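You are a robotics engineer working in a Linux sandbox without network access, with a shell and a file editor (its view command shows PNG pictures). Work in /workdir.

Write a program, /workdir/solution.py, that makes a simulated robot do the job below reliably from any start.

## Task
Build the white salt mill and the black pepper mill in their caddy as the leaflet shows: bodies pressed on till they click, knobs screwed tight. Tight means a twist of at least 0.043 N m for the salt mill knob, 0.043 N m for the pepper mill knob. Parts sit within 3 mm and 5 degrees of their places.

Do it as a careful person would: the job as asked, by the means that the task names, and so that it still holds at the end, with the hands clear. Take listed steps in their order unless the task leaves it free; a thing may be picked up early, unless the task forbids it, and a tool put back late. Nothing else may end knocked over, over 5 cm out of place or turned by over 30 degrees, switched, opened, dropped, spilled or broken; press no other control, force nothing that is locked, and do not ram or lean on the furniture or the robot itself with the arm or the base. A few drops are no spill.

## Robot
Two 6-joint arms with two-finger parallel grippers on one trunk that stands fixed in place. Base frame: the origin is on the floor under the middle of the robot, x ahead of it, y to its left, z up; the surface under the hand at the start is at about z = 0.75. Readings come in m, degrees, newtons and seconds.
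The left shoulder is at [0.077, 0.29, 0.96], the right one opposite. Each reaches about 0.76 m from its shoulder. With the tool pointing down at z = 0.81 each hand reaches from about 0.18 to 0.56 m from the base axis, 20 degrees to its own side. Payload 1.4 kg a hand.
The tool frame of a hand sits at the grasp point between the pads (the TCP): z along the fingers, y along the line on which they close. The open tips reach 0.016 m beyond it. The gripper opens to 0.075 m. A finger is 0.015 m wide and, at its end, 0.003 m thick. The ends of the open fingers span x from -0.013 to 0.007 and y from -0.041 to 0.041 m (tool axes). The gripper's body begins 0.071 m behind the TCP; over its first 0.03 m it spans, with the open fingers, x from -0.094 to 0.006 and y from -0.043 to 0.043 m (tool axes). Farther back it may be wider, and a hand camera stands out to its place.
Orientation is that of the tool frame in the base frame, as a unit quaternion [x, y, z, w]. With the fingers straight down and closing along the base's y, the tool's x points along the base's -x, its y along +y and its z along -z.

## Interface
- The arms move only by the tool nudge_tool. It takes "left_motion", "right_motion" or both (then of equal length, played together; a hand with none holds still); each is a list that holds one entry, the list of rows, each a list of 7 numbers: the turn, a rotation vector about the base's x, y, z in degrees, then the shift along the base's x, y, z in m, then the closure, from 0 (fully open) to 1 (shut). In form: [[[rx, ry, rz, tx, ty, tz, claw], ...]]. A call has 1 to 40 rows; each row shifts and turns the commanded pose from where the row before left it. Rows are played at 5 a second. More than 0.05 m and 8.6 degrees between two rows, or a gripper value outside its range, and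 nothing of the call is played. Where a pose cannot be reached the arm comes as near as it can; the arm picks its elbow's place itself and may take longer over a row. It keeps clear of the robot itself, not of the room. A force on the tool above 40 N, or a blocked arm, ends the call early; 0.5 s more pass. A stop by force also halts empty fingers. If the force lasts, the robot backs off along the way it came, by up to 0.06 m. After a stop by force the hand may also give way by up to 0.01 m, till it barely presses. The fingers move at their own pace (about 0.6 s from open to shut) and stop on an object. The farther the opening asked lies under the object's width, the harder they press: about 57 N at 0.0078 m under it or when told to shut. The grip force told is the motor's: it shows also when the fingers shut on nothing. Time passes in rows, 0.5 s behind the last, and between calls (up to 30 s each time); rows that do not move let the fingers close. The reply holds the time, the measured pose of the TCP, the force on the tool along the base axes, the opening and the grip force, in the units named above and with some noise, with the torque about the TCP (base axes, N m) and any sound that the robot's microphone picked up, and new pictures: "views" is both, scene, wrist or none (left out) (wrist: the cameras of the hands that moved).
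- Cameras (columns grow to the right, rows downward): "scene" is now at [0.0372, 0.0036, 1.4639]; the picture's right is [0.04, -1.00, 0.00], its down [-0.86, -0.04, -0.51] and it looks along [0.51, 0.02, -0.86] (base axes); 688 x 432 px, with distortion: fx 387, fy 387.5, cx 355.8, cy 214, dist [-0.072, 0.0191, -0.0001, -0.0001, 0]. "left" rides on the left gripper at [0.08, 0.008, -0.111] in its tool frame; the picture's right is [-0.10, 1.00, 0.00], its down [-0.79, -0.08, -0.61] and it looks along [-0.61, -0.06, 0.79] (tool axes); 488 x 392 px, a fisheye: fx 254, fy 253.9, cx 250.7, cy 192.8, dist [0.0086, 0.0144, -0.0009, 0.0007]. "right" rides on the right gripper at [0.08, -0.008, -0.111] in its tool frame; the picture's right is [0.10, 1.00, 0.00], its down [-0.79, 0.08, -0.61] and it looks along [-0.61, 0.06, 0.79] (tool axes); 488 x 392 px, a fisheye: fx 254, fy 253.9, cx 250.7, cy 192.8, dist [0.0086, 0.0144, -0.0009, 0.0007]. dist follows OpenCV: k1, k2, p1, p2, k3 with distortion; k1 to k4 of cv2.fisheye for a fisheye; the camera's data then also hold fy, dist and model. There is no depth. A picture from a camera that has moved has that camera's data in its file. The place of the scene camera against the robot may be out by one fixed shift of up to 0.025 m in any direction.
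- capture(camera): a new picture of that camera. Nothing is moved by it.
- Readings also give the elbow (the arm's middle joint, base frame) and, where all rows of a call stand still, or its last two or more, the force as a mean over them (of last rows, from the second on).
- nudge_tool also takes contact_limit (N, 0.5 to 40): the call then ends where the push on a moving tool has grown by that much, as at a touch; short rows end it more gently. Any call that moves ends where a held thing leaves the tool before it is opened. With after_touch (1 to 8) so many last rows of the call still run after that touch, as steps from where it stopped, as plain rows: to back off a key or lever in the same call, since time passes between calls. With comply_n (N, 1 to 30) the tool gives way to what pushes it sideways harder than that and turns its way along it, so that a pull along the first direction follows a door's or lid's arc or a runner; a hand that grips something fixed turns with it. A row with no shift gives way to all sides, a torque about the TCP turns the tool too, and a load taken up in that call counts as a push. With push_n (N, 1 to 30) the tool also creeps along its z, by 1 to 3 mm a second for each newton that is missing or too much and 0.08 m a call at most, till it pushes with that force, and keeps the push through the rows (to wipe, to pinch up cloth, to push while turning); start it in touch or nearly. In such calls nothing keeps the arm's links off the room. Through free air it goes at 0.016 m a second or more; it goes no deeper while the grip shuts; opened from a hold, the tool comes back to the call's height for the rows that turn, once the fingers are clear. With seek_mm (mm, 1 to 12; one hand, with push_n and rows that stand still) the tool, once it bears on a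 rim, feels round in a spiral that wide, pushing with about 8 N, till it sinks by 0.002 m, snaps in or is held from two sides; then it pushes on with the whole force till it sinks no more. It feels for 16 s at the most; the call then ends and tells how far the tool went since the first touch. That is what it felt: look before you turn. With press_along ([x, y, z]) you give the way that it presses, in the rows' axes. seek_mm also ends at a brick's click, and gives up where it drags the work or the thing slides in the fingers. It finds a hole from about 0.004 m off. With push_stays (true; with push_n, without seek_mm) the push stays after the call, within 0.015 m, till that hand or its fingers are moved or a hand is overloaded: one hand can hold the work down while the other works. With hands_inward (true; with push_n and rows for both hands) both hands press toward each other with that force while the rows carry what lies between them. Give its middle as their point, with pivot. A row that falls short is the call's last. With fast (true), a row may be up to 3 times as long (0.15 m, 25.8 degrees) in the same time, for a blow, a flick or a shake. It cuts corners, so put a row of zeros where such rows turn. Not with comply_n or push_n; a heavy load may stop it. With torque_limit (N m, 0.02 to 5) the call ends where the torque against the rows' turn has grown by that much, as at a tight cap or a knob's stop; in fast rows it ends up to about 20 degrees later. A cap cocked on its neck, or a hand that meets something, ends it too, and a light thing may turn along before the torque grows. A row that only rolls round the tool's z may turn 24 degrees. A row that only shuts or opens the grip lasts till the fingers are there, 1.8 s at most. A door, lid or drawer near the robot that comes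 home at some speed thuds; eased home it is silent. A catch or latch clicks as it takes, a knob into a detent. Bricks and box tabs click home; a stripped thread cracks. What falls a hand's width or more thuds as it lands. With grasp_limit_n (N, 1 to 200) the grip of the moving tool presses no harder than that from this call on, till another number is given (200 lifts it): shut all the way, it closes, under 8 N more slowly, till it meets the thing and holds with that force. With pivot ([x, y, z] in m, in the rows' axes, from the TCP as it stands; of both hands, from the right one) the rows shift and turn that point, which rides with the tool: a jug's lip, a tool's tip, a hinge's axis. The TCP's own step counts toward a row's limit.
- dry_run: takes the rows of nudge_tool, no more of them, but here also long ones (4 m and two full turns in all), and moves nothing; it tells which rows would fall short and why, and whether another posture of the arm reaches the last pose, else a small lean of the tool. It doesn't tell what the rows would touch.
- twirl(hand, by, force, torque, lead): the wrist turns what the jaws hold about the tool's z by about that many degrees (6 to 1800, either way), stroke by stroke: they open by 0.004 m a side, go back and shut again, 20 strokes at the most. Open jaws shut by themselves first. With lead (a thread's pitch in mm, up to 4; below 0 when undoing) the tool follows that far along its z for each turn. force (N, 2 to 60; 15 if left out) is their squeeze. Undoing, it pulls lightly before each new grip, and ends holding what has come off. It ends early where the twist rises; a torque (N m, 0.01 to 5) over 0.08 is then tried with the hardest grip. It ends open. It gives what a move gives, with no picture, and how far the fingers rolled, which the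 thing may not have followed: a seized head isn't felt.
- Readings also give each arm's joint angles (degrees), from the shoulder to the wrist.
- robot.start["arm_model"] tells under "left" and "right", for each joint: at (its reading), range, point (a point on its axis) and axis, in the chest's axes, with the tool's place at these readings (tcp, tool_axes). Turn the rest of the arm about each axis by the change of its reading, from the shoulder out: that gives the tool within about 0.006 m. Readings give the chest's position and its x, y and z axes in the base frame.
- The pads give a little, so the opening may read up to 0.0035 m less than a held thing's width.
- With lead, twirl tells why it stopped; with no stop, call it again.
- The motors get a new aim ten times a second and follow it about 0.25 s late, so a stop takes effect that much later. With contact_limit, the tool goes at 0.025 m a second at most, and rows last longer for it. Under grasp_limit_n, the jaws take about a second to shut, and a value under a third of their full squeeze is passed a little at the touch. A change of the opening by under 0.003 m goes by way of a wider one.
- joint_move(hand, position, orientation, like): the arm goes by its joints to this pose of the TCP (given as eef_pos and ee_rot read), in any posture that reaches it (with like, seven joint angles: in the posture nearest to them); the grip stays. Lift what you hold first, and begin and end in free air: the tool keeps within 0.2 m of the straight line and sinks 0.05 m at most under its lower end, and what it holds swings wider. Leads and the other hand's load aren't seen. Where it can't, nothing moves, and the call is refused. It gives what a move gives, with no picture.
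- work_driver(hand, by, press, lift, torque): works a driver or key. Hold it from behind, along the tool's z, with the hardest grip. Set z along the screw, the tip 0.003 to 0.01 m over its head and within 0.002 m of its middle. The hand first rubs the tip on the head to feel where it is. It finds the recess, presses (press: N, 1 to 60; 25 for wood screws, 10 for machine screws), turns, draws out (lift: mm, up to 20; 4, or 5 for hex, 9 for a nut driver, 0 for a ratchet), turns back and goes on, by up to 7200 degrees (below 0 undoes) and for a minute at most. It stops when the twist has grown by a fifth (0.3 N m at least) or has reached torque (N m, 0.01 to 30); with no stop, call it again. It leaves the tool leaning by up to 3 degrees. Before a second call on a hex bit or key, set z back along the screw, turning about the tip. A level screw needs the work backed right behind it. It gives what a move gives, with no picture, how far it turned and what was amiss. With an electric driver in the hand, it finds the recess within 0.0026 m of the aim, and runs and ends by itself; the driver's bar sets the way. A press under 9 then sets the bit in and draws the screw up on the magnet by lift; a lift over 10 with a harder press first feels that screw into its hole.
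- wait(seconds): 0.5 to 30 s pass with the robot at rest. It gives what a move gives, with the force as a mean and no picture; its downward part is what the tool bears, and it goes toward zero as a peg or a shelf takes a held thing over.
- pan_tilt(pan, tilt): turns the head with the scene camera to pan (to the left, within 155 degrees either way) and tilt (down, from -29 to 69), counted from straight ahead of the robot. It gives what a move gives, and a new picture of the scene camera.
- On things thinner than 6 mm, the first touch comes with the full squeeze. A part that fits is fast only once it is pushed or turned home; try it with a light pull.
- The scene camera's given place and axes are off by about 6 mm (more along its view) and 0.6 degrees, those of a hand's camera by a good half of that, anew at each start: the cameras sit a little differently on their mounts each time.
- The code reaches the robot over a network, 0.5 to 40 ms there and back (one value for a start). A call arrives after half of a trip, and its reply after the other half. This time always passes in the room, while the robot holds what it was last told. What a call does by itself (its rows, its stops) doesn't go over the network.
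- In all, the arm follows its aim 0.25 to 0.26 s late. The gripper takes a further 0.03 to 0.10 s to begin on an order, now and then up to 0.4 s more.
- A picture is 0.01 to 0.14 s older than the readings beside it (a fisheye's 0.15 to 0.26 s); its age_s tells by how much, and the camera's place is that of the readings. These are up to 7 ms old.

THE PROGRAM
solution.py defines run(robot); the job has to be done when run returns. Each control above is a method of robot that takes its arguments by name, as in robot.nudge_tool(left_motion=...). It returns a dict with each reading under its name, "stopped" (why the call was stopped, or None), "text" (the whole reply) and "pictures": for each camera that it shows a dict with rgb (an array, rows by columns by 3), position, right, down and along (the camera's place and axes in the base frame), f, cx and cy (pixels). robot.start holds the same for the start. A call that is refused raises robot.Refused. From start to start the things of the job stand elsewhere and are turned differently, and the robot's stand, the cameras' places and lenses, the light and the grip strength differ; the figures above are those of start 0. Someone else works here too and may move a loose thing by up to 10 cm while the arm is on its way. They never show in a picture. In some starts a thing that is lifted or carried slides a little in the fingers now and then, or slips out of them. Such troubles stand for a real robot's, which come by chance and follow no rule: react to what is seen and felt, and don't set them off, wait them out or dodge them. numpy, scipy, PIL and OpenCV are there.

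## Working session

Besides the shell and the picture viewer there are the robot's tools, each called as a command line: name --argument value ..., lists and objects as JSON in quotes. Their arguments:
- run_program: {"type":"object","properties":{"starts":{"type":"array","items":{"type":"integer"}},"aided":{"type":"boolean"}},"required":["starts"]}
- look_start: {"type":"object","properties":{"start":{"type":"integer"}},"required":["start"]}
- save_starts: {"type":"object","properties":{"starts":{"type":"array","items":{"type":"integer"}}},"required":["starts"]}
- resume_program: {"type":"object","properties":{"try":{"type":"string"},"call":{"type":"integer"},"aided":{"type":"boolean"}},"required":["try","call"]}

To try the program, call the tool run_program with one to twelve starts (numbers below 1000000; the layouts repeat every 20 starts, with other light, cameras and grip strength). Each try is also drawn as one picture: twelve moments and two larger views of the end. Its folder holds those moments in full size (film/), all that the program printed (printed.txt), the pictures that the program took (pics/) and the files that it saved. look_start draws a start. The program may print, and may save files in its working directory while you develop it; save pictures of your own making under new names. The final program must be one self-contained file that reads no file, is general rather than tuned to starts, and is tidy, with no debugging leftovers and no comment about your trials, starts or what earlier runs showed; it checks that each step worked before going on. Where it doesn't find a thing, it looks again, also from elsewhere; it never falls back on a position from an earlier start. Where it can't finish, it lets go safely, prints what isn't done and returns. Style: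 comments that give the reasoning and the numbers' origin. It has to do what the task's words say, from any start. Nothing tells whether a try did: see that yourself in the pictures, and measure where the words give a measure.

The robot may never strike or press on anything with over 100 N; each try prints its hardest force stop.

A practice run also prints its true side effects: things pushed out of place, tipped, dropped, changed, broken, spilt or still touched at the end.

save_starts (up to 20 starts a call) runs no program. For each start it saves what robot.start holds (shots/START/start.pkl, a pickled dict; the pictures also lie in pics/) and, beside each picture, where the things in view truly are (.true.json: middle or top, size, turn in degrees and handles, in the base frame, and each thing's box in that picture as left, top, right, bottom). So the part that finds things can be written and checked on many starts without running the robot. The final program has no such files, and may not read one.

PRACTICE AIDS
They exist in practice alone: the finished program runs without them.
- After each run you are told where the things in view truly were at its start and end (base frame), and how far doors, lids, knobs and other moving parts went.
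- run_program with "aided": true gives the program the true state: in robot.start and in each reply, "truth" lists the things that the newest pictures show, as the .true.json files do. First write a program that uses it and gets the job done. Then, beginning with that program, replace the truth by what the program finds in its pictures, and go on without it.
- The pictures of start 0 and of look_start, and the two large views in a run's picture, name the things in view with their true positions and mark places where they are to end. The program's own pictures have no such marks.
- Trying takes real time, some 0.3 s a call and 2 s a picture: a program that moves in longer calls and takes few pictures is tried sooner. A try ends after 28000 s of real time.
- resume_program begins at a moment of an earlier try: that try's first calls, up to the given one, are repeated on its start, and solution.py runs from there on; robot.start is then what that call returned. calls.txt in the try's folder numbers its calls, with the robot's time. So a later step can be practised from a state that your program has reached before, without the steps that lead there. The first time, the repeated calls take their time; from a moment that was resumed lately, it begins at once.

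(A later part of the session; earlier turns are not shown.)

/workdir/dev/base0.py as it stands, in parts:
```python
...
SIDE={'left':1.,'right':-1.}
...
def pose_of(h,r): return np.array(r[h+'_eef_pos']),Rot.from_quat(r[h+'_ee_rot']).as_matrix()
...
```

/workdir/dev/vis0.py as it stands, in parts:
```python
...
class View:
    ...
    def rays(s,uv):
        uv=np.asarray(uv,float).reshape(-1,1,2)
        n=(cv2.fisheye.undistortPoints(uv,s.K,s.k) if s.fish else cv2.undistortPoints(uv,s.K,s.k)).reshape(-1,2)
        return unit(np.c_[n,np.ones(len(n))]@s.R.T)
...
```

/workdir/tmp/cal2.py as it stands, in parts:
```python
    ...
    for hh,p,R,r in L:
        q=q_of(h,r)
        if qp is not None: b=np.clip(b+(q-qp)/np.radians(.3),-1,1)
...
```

```bash
cd /workdir; python3 - <<'E'
import pickle
L=pickle.load(open('runs/003_start3/log.pkl','rb'))
print(L[2][3].keys(), L[2][3]['text'])
E
sed -i 's/^        q=q_of(h,r)$/        if hh=="scene": continue\n        q=q_of(h,r)/' tmp/cal2.py; python3 tmp/cal2.py
```

```text
dict_keys(['stopped', 'text', 'taken', 'truth', 'pictures']) taken
3 left 14 off+mount         chi 5.78 rms [1.96 2.34 2.25] [0.19 0.47 0.28]
3 left 14 +grav             chi 5.56 rms [1.92 2.25 2.38] [0.21 0.41 0.27]
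3 left 14 +grav+back        chi 4.65 rms [1.53 2.02 2.26] [0.22 0.36 0.14]
       [-0.39 -1.33  3.89 -2.73  0.62 -1.49] [ 0.02 -0.3   0.42  0.15 -0.48 -0.17] [ 0.   -0.02 -0.19 -1.37 -0.2   5.51] [-0.24  0.05  0.23  0.01 -0.15  0.04]
3 left 14 +grav+back+sg     chi 4.32 rms [1.47 1.86 2.26] [0.24 0.33 0.13]
3 left 14 +grav+back+base   chi 3.71 rms [1.23 1.68 1.65] [0.16 0.28 0.13]
3 left 14 +grav+back+sin    chi 4.06 rms [1.23 1.76 1.99] [0.19 0.33 0.16]
       [-0.16 -5.75  4.34 -3.    0.77 -1.46] [-0.09 -0.52  0.23  0.32 -0.38 -0.16] [ 0.    0.47 -0.28 -1.83  0.47  3.93] [-0.28  0.01  0.25  0.   -0.07  0.02] [ 0.88 -3.67 -1.33 -1.21  0.29 -0.13]
3 right 20 off+mount         chi 3.21 rms [0.88 1.6  0.8 ] [0.32 0.33 0.2 ]
3 right 20 +grav             chi 3.05 rms [0.95 1.44 0.71] [0.29 0.29 0.2 ]
3 right 20 +grav+back        chi 1.95 rms [0.75 0.76 0.71] [0.27 0.29 0.1 ]
       [ 0.82 -0.17 -0.43  0.12 -1.72  0.26] [ 2.6   2.13 -0.22 -0.45  0.05 -0.14] [0.   0.04 0.06 0.45 0.54 0.06] [-0.22 -0.03  0.02 -0.06 -0.07 -0.06]
3 right 20 +grav+back+sg     chi 1.94 rms [0.76 0.76 0.71] [0.28 0.29 0.1 ]
3 right 20 +grav+back+base   chi 1.35 rms [0.82 0.69 0.71] [0.16 0.28 0.09]
3 right 20 +grav+back+sin    chi 1.79 rms [0.8  0.74 0.71] [0.26 0.28 0.1 ]
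       [ 0.95 -0.32 -0.4  -0.05 -1.72  0.26] [ 2.56  1.99 -0.88 -0.45  0.03 -0.16] [ 0.    0.06  0.08  0.69  0.08 -0.04] [-0.16 -0.03  0.02 -0.07 -0.09 -0.16] [-0.33 -0.1   0.1   0.51 -0.3   0.08]
4 left 16 off+mount         chi 8.08 rms [3.15 3.9  4.08] [0.33 0.33 0.17]
4 left 16 +grav             chi 5.96 rms [3.49 4.58 1.94] [0.43 0.68 0.15]
4 left 16 +grav+back        chi 5.81 rms [3.5  4.43 1.93] [0.5  0.66 0.16]
       [-0.58 -6.47  2.96 -4.57 -0.3   4.06] [-3.66  1.36  3.48  0.25 -0.19 -1.19] [ 0.    0.34  0.31 -0.13  1.23 -0.29] [ 0.01 -0.08 -0.06  0.01 -0.22 -0.06]
4 left 16 +grav+back+sg     chi 5.75 rms [3.46 4.42 1.94] [0.51 0.64 0.17]
4 left 16 +grav+back+base   chi 1.26 rms [0.88 0.71 1.01] [0.22 0.24 0.06]
4 left 16 +grav+back+sin    chi 4.07 rms [2.21 2.93 2.06] [0.46 0.61 0.44]
       [ 0.05 -4.    3.36 -4.31 -0.27  4.06] [-3.38  1.2   5.59  0.29 -0.15 -1.4 ] [ 0.    0.01  0.22 -0.47  1.85 -0.08] [-0.13 -0.05 -0.04 -0.01 -0.11 -0.33] [ 1.57  1.63 -0.81 -1.13  0.07  0.06]
4 right 17 off+mount         chi 4.17 rms [1.56 1.58 1.81] [0.23 0.34 0.23]
4 right 17 +grav             chi 2.98 rms [1.57 1.58 0.8 ] [0.21 0.31 0.24]
4 right 17 +grav+back        chi 2.82 rms [1.67 1.56 0.75] [0.18 0.28 0.23]
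       [ 0.45 -3.94  3.77 -3.29 -0.47 -0.6 ] [ 1.15 -1.26 -5.62 -0.02 -0.07  0.39] [ 0.    0.17 -0.07  0.73  0.43 -0.01] [-0.03 -0.02 -0.03 -0.03 -0.13 -0.06]
4 right 17 +grav+back+sg     chi 2.65 rms [1.48 1.5  0.66] [0.18 0.32 0.22]
4 right 17 +grav+back+base   chi 1.52 rms [1.3  0.65 0.46] [0.14 0.21 0.18]
4 right 17 +grav+back+sin    chi 2.29 rms [1.33 1.15 0.72] [0.17 0.32 0.21]
       [ 0.22 -2.87  3.8  -3.47 -0.52 -0.59] [ 1.49 -1.16 -5.72  0.01  0.    0.48] [ 0.    0.03 -0.05  0.86  1.98  0.07] [-0.18  0.07  0.   -0.09 -0.06  0.04] [ 0.75  0.79 -0.04  0.82  1.15 -0.07]
12 left 16 off+mount         chi 5.03 rms [0.96 3.13 1.91] [0.3  0.15 0.17]
12 left 16 +grav             chi 4.97 rms [0.85 3.08 1.9 ] [0.28 0.14 0.16]
12 left 16 +grav+back        chi 4.04 rms [0.84 2.15 1.82] [0.29 0.14 0.18]
       [ 0.73  0.88 -1.43  2.21 -0.85 -3.14] [ 0.4  -0.33 -0.01  0.25  0.03  0.68] [ 0.    0.06 -0.03 -0.01  0.81  0.16] [-0.24 -0.15 -0.   -0.03  0.15 -0.05]
12 left 16 +grav+back+sg     chi 4.03 rms [0.84 2.15 1.86] [0.29 0.13 0.18]
12 left 16 +grav+back+base   chi 1.11 rms [0.47 0.63 0.96] [0.13 0.17 0.1 ]
12 left 16 +grav+back+sin    chi 3.64 rms [0.65 1.57 1.73] [0.29 0.13 0.28]
       [ 0.38  2.28 -2.17  1.59 -0.82 -3.13] [-0.27  0.25 -2.47  0.22 -0.07  0.57] [ 0.   -0.1   0.2   0.21 -1.09  0.3 ] [-0.14 -0.14 -0.01 -0.03  0.13 -0.03] [-0.65  0.8  -0.21  0.27 -1.03  0.05]
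12 right 9 off+mount         chi 4.37 rms [2.   2.77 1.65] [0.32 0.47 0.18]
12 right 9 +grav             chi 3.79 rms [1.73 2.67 1.22] [0.2  0.38 0.16]
12 right 9 +grav+back        chi 2.98 rms [1.99 1.83 1.24] [0.24 0.39 0.22]
       [ 0.53  2.98 -1.5   3.09 -3.51 -3.63] [ 4.25  1.67 -6.44  0.25  0.44  1.37] [ 0.   -0.1  -0.24  1.18  0.03  0.19] [-0.24  0.01 -0.04 -0.02  0.13  0.01]
12 right 9 +grav+back+sg     chi 2.83 rms [1.99 1.64 1.18] [0.24 0.44 0.23]
12 right 9 +grav+back+base   chi 1.33 rms [1.34 0.51 0.66] [0.1  0.34 0.12]
12 right 9 +grav+back+sin    chi 2.74 rms [1.72 1.46 1.29] [0.19 0.38 0.23]
       [ 0.67  1.87 -1.95  3.25 -3.5  -3.76] [ 3.76  1.76 -6.03  0.23  0.33  1.19] [ 0.    0.04 -0.18  1.45 -0.01  0.05] [-0.16 -0.02 -0.12  0.08  0.04  0.02] [-0.51 -0.49  0.55 -0.26  0.08  0.13]
```

```bash
cd /workdir; cat > tmp/fing.py <<'E'
import sys;sys.path.insert(0,'dev')
from base0 import *
from vis0 import *
np.set_printoptions(precision=1)
L=pickle.load(open('runs/003_start4/log.pkl','rb'))
h='left'
r=[r for hh,p,R,r in L if hh==h and h in r.get('pictures',{})][0]
v=View(r['pictures'][h]);P,R=pose_of(h,r);v.p=R.T@(v.p-P);v.R=R.T@v.R
def bp(uv,y):
    d=v.rays(np.array(uv)/3-1/3);return (v.p+d*((y-v.p[1])/d[:,1])[:,None])*1000
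print(bp([(541,499),(548,503),(558,540),(561,700),(568,945),(403,795),(383,843),(470,640)],-.0375))
print(bp([(948,464),(941,468),(938,510),(962,710),(977,842),(1112,822)],.0375))
T=[]
for h in SIDE:
  for s in range(20):
    d=pickle.load(open(f'shots/{s}/start.pkl','rb'));v=View(d['pictures'][h]);P,R=pose_of(h,d)
    if s<8: print(h,s,R.T@(v.p-P)*1000,np.degrees(Rot.from_matrix(R.T@v.R).as_euler('xyz')),d[h+'_grip_width'],d['pictures'][h]['cx'],d['pictures'][h]['f'])
    T.append(d['pictures'][h]['rgb'][130:210,150:350,::-1])
cv2.imwrite('tmp/a.png',cv2.resize(np.vstack([np.hstack(T[i:i+5]) for i in range(0,40,5)]),None,fx=1.8,fy=1.8,interpolation=cv2.INTER_CUBIC))
E
python3 tmp/fing.py
```

```text
[[ 14.  -37.5   4.1]
 [ 11.3 -37.5   7. ]
 [  3.1 -37.5   6.7]
 [-16.8 -37.5 -16.5]
 [-42.5 -37.5 -53.5]
 [ 18.5 -37.5 -65. ]
 [ 19.  -37.5 -71.9]
 [ 17.1 -37.5 -37.4]]
[[  9.3  37.5  12.3]
 [  5.2  37.5  18. ]
 [ -5.4  37.5  19.1]
 [-30.3  37.5 -13.5]
 [-42.9  37.5 -36. ]
 [ 16.1  37.5 -71.9]]
left 0 [  80.     8.  -111.5] [-37.6  -0.   95.5] 0.0751 250.7 254.0
left 1 [  80.1    8.3 -111. ] [-37.7  -0.1  95.5] 0.075 250.7 254.0
left 2 [  80.4    8.2 -111.1] [-37.7   0.   95.5] 0.075 250.7 254.0
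left 3 [  80.5    8.  -111.3] [-37.7   0.   95.7] 0.075 250.7 254.0
left 4 [  80.7    8.  -111. ] [-37.8   0.1  95.6] 0.0751 250.7 254.0
left 5 [  80.6    7.9 -111.1] [-37.8  -0.1  95.5] 0.0749 250.7 254.0
left 6 [  80.2    8.2 -111.4] [-37.7   0.   95.7] 0.0748 250.7 254.0
left 7 [  80.2    8.2 -111.4] [-37.7  -0.1  95.6] 0.0746 250.7 254.0
right 0 [  80.    -9.1 -111.1] [-37.7   0.   84.4] 0.0749 250.7 254.0
right 1 [  81.1   -8.8 -111.5] [-37.7  -0.1  84.3] 0.0751 250.7 254.0
right 2 [  80.3   -8.8 -111.4] [-37.7   0.   84.3] 0.075 250.7 254.0
right 3 [  79.9   -8.9 -111.4] [-37.8  -0.1  84.4] 0.0748 250.7 254.0
right 4 [  79.1   -8.5 -111.4] [-37.8   0.   84.4] 0.075 250.7 254.0
right 5 [  79.4   -6.8 -111.3] [-37.8   0.   84.4] 0.0749 250.7 254.0
right 6 [  79.8   -8.9 -111.7] [-37.7  -0.   84.4] 0.0751 250.7 254.0
right 7 [  80.6   -9.4 -111.5] [-37.7   0.1  84.3] 0.075 250.7 254.0
```

View /workdir/tmp/a.png

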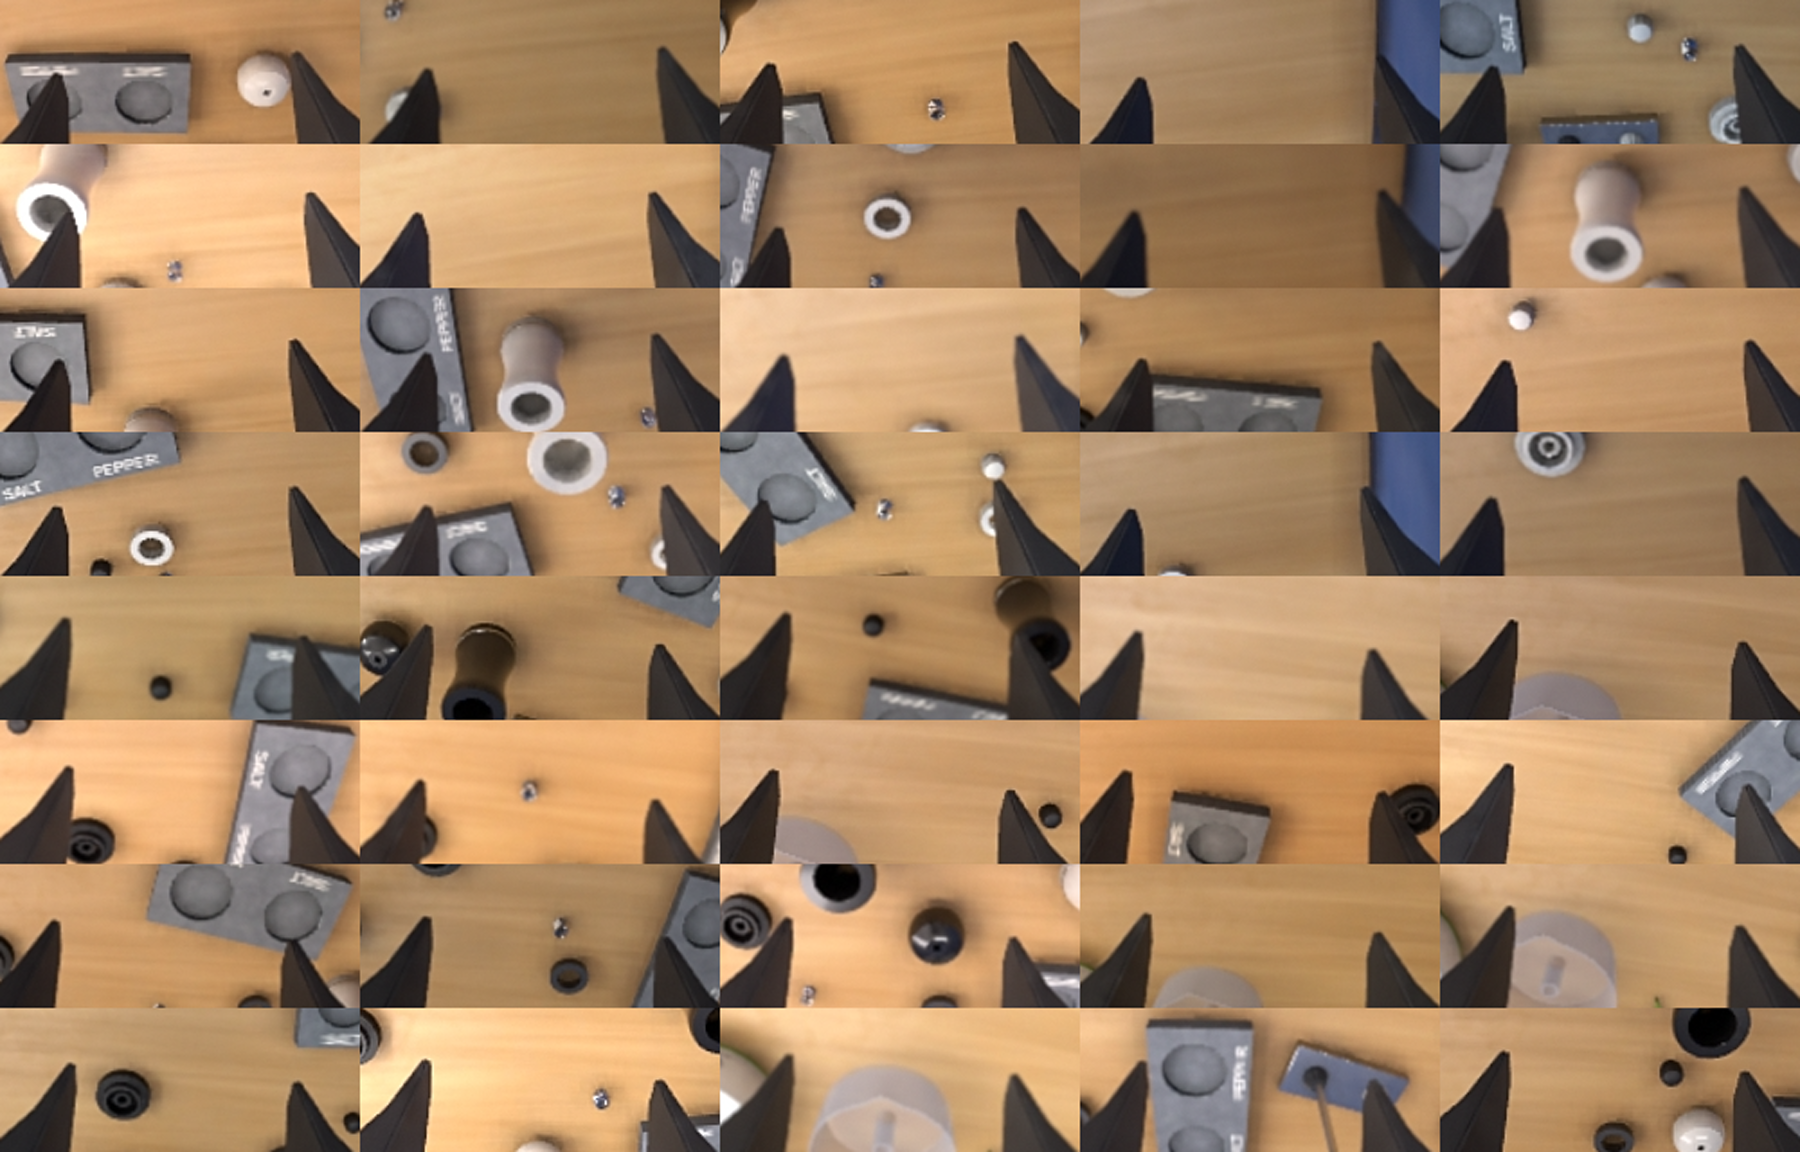

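```bash
cd /workdir && ls -la . dev tmp runs shots | head -120 && cat dev/base0.py
```

```text
.:
total 52
drwxr-xr-x  8 agent agent 4096 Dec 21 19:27 .
drwxr-xr-x 22 root  root  4096 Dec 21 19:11 ..
-rw-r--r--  1 agent agent 1103 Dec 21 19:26 cam.py
drwxr-xr-x  2 agent agent 4096 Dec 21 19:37 dev
-rw-r--r--  1 agent agent 1116 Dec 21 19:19 kin.py
-rw-r--r--  1 agent agent 1089 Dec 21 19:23 mont.py
drwxr-xr-x  2 agent agent 4096 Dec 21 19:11 pics
drwxr-xr-x  6 agent agent 4096 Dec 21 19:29 runs
drwxr-xr-x 22 agent agent 4096 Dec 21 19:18 shots
-rw-r--r--  1 agent agent 5371 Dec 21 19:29 solution.py
drwxr-xr-x  3 agent agent 4096 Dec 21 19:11 start0
drwxr-xr-x  2 agent agent 4096 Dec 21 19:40 tmp

dev:
total 24
drwxr-xr-x 2 agent agent 4096 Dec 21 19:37 .
drwxr-xr-x 8 agent agent 4096 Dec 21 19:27 ..
-rw-r--r-- 1 agent agent 3543 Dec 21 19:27 base0.py
-rw-r--r-- 1 agent agent 1828 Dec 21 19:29 exp1.py
-rw-r--r-- 1 agent agent 8073 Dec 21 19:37 vis0.py

runs:
total 24
drwxr-xr-x 6 agent agent 4096 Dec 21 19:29 .
drwxr-xr-x 8 agent agent 4096 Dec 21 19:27 ..
drwxr-xr-x 4 agent agent 4096 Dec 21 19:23 002_start3
drwxr-xr-x 4 agent agent 4096 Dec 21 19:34 003_start12
drwxr-xr-x 4 agent agent 4096 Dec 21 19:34 003_start3
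drwxr-xr-x 4 agent agent 4096 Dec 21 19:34 003_start4

shots:
total 88
drwxr-xr-x 22 agent agent 4096 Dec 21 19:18 .
drwxr-xr-x  8 agent agent 4096 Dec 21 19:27 ..
drwxr-xr-x  3 agent agent 4096 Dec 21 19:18 0
drwxr-xr-x  3 agent agent 4096 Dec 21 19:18 1
drwxr-xr-x  3 agent agent 4096 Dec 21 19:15 10
drwxr-xr-x  3 agent agent 4096 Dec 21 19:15 11
drwxr-xr-x  3 agent agent 4096 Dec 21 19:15 12
drwxr-xr-x  3 agent agent 4096 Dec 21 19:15 13
drwxr-xr-x  3 agent agent 4096 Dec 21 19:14 14
drwxr-xr-x  3 agent agent 4096 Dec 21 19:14 15
drwxr-xr-x  3 agent agent 4096 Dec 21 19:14 16
drwxr-xr-x  3 agent agent 4096 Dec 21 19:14 17
drwxr-xr-x  3 agent agent 4096 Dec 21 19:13 18
drwxr-xr-x  3 agent agent 4096 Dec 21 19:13 19
drwxr-xr-x  3 agent agent 4096 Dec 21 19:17 2
drwxr-xr-x  3 agent agent 4096 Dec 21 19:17 3
drwxr-xr-x  3 agent agent 4096 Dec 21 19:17 4
drwxr-xr-x  3 agent agent 4096 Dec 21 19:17 5
drwxr-xr-x  3 agent agent 4096 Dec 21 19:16 6
drwxr-xr-x  3 agent agent 4096 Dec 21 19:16 7
drwxr-xr-x  3 agent agent 4096 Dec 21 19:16 8
drwxr-xr-x  3 agent agent 4096 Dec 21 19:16 9

tmp:
total 104644
drwxr-xr-x 2 agent agent     4096 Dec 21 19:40 .
drwxr-xr-x 8 agent agent     4096 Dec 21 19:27 ..
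-rw-r--r-- 1 agent agent  2284198 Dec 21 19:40 a.png
-rw-r--r-- 1 agent agent      712 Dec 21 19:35 an1.py
-rw-r--r-- 1 agent agent  4093889 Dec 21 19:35 b.png
-rw-r--r-- 1 agent agent 70683136 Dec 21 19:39 cal1.pkl
-rw-r--r-- 1 agent agent     2729 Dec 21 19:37 cal1.py
-rw-r--r-- 1 agent agent     2684 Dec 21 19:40 cal2.py
-rw-r--r-- 1 agent agent     1788 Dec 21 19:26 err0.py
-rw-r--r-- 1 agent agent     1076 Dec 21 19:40 fing.py
-rw-r--r-- 1 agent agent  3228848 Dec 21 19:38 fit_12_left.png
-rw-r--r-- 1 agent agent  3197736 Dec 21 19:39 fit_12_right.png
-rw-r--r-- 1 agent agent  3119196 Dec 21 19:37 fit_3_left.png
-rw-r--r-- 1 agent agent  3117641 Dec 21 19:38 fit_3_right.png
-rw-r--r-- 1 agent agent  3357871 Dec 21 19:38 fit_4_left.png
-rw-r--r-- 1 agent agent  3139288 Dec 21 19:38 fit_4_right.png
-rw-r--r-- 1 agent agent      821 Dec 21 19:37 g.py
-rw-r--r-- 1 agent agent  1725020 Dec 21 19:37 grip_left.png
-rw-r--r-- 1 agent agent  1677970 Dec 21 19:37 grip_right.png
-rw-r--r-- 1 agent agent   142291 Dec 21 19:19 lay.png
-rw-r--r-- 1 agent agent     1763 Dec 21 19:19 layouts.py
-rw-r--r-- 1 agent agent  2171354 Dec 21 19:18 m0.png
-rw-r--r-- 1 agent agent  2206201 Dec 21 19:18 m1.png
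-rw-r--r-- 1 agent agent  2194466 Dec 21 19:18 m2.png
-rw-r--r-- 1 agent agent   745290 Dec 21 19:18 m3.png
-rw-r--r-- 1 agent agent      733 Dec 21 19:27 reach.py
import numpy as np, pickle, time
from scipy.spatial.transform import Rotation as Rot
np.set_printoptions(precision=4,suppress=True,linewidth=200)
SIDE={'left':1.,'right':-1.}
def rx(a): c,s=np.cos(a),np.sin(a); return np.array([[1,0,0],[0,c,-s],[0,s,c]])
def ry(a): c,s=np.cos(a),np.sin(a); return np.array([[c,0,s],[0,1,0],[-s,0,c]])
def rz(a): c,s=np.cos(a),np.sin(a); return np.array([[c,-s,0],[s,c,0],[0,0,1]])
DOWN=np.diag([-1.,1,-1])
def ori(az,tilt): return rz(np.radians(az))@ry(-np.radians(tilt))@DOWN
L1,L2,BEND,L3,L4,CRANK=0.264,np.hypot(.245,.06),np.arctan2(.06,.245),0.074,0.1663,0.044
def fk(h,q,full=False):
    p=np.array([.06,.3*SIDE[h],.96]);R=rz(q[0]);P=[p];A=[R[:,2]]
    p=p+R@[.02,0,0];P.append(p);A.append(R[:,1]);R=R@ry(q[1])
    p=p+R@[0,0,L1];P.append(p);A.append(R[:,1]);R=R@ry(q[2])
    p=p+R@[.245,0,.06];P.append(p);A.append(R[:,1]);R=R@ry(q[3])
    p=p+R@[0,0,-L3];P.append(p);A.append(R[:,0]);R=R@rx(q[4])
    P.append(p);A.append(R[:,2]);R=R@rz(q[5])
    p=p+R@[-CRANK,0,-L4]
    return (p,R@DOWN,np.array(P),np.array(A)) if full else (p,R@DOWN)
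def q_of(h,r):
    a=np.radians(np.array(r[h+'_joint angles'])[[0,1,3,4,5,6]]);s=SIDE[h]
    return np.array([-s*a[0],a[1],a[2]-np.pi/2,a[3]-np.pi/2,s*(a[4]-np.pi/2),s*a[5]])
LO=np.radians([-148,-88,2-90,-88-90,-88,-118]);HI=np.radians([148,118,175-90,88-90,88,118])
def ik(h,p,R):
    w=p-CRANK*R[:,0]-L4*R[:,2]-[.06,.3*SIDE[h],.96]
    az=np.arctan2(w[1],w[0]);M=rz(-az)@R@DOWN
    pitch=np.arctan2(M[0,2],M[2,2]);yaw=-np.arcsin(np.clip(M[1,2],-1,1));roll=np.arctan2(M[1,0],M[1,1])
    u=np.hypot(w[0],w[1])-.02+L3*np.sin(pitch);v=w[2]+L3*np.cos(pitch);d=np.hypot(u,v)
    c=(d*d-L1*L1-L2*L2)/(2*L1*L2)
    if abs(c)>1: return None
    e=np.arccos(c);q2=np.arctan2(u,v)-np.arctan2(L2*np.sin(e),L1+L2*c);q3=e-np.pi/2+BEND
    return np.array([az,q2,q3,pitch-q2-q3,yaw,roll])
def ok(q,m=0): return q is not None and np.all(q>LO+np.radians(m)) and np.all(q<HI-np.radians(m))
def pose_of(h,r): return np.array(r[h+'_eef_pos']),Rot.from_quat(r[h+'_ee_rot']).as_matrix()
class Bot:
    def __init__(s,robot):
        s.robot=robot;s.r=robot.start;s.log=[]
        s.cmd={h:pose_of(h,s.r) for h in SIDE};s.claw={h:0. for h in SIDE}
    def play(s,h,poses,claw=None,still=0,views='none',**kw):
        if claw is not None: s.claw[h]=claw
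        rows=[];p0,R0=s.cmd[h]
        for p,R in poses:
            rows.append([float(x) for x in (*Rot.from_matrix(R@R0.T).as_rotvec(degrees=True),*(p-p0),s.claw[h])]);p0,R0=p,R
        rows+=[[0,0,0,0,0,0,s.claw[h]]]*still
        s.r=r=s.robot.nudge_tool(**{h+'_motion':[rows]},views=views,**kw)
        s.cmd[h]=(p0,R0)
        if 'out of reach' in r['text'] or r['stopped']: print('!!',r['stopped'],[l for l in r['text'].split('\n') if ':' not in l or 'reach' in l])
        s.log.append((h,p0,R0,r));return r
    def go(s,h,p,R,step=0.03,**kw):
        p=np.array(p,float);p0,R0=s.cmd[h]
        rv=Rot.from_matrix(R@R0.T).as_rotvec()
        n=int(max(1,np.ceil(np.linalg.norm(p-p0)/step),np.ceil(np.linalg.norm(rv)/0.12)))
        return s.play(h,[(p0+(p-p0)*k/n,Rot.from_rotvec(rv*k/n).as_matrix()@R0) for k in range(1,n+1)],**kw)
    def goq(s,h,q,step=0.03,**kw):
        q0=ik(h,*s.cmd[h]);n=1
        while True:
            P=[fk(h,q0+(q-q0)*k/n) for k in range(n+1)]
            if all(np.linalg.norm(a[0]-b[0])<step and Rot.from_matrix(a[1]@b[1].T).magnitude()<0.13 for a,b in zip(P,P[1:])): break
            n+=1
        P=P[1:]
        while len(P)>36: s.play(h,P[:36]);P=P[36:]
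        return s.play(h,P,**kw)
```

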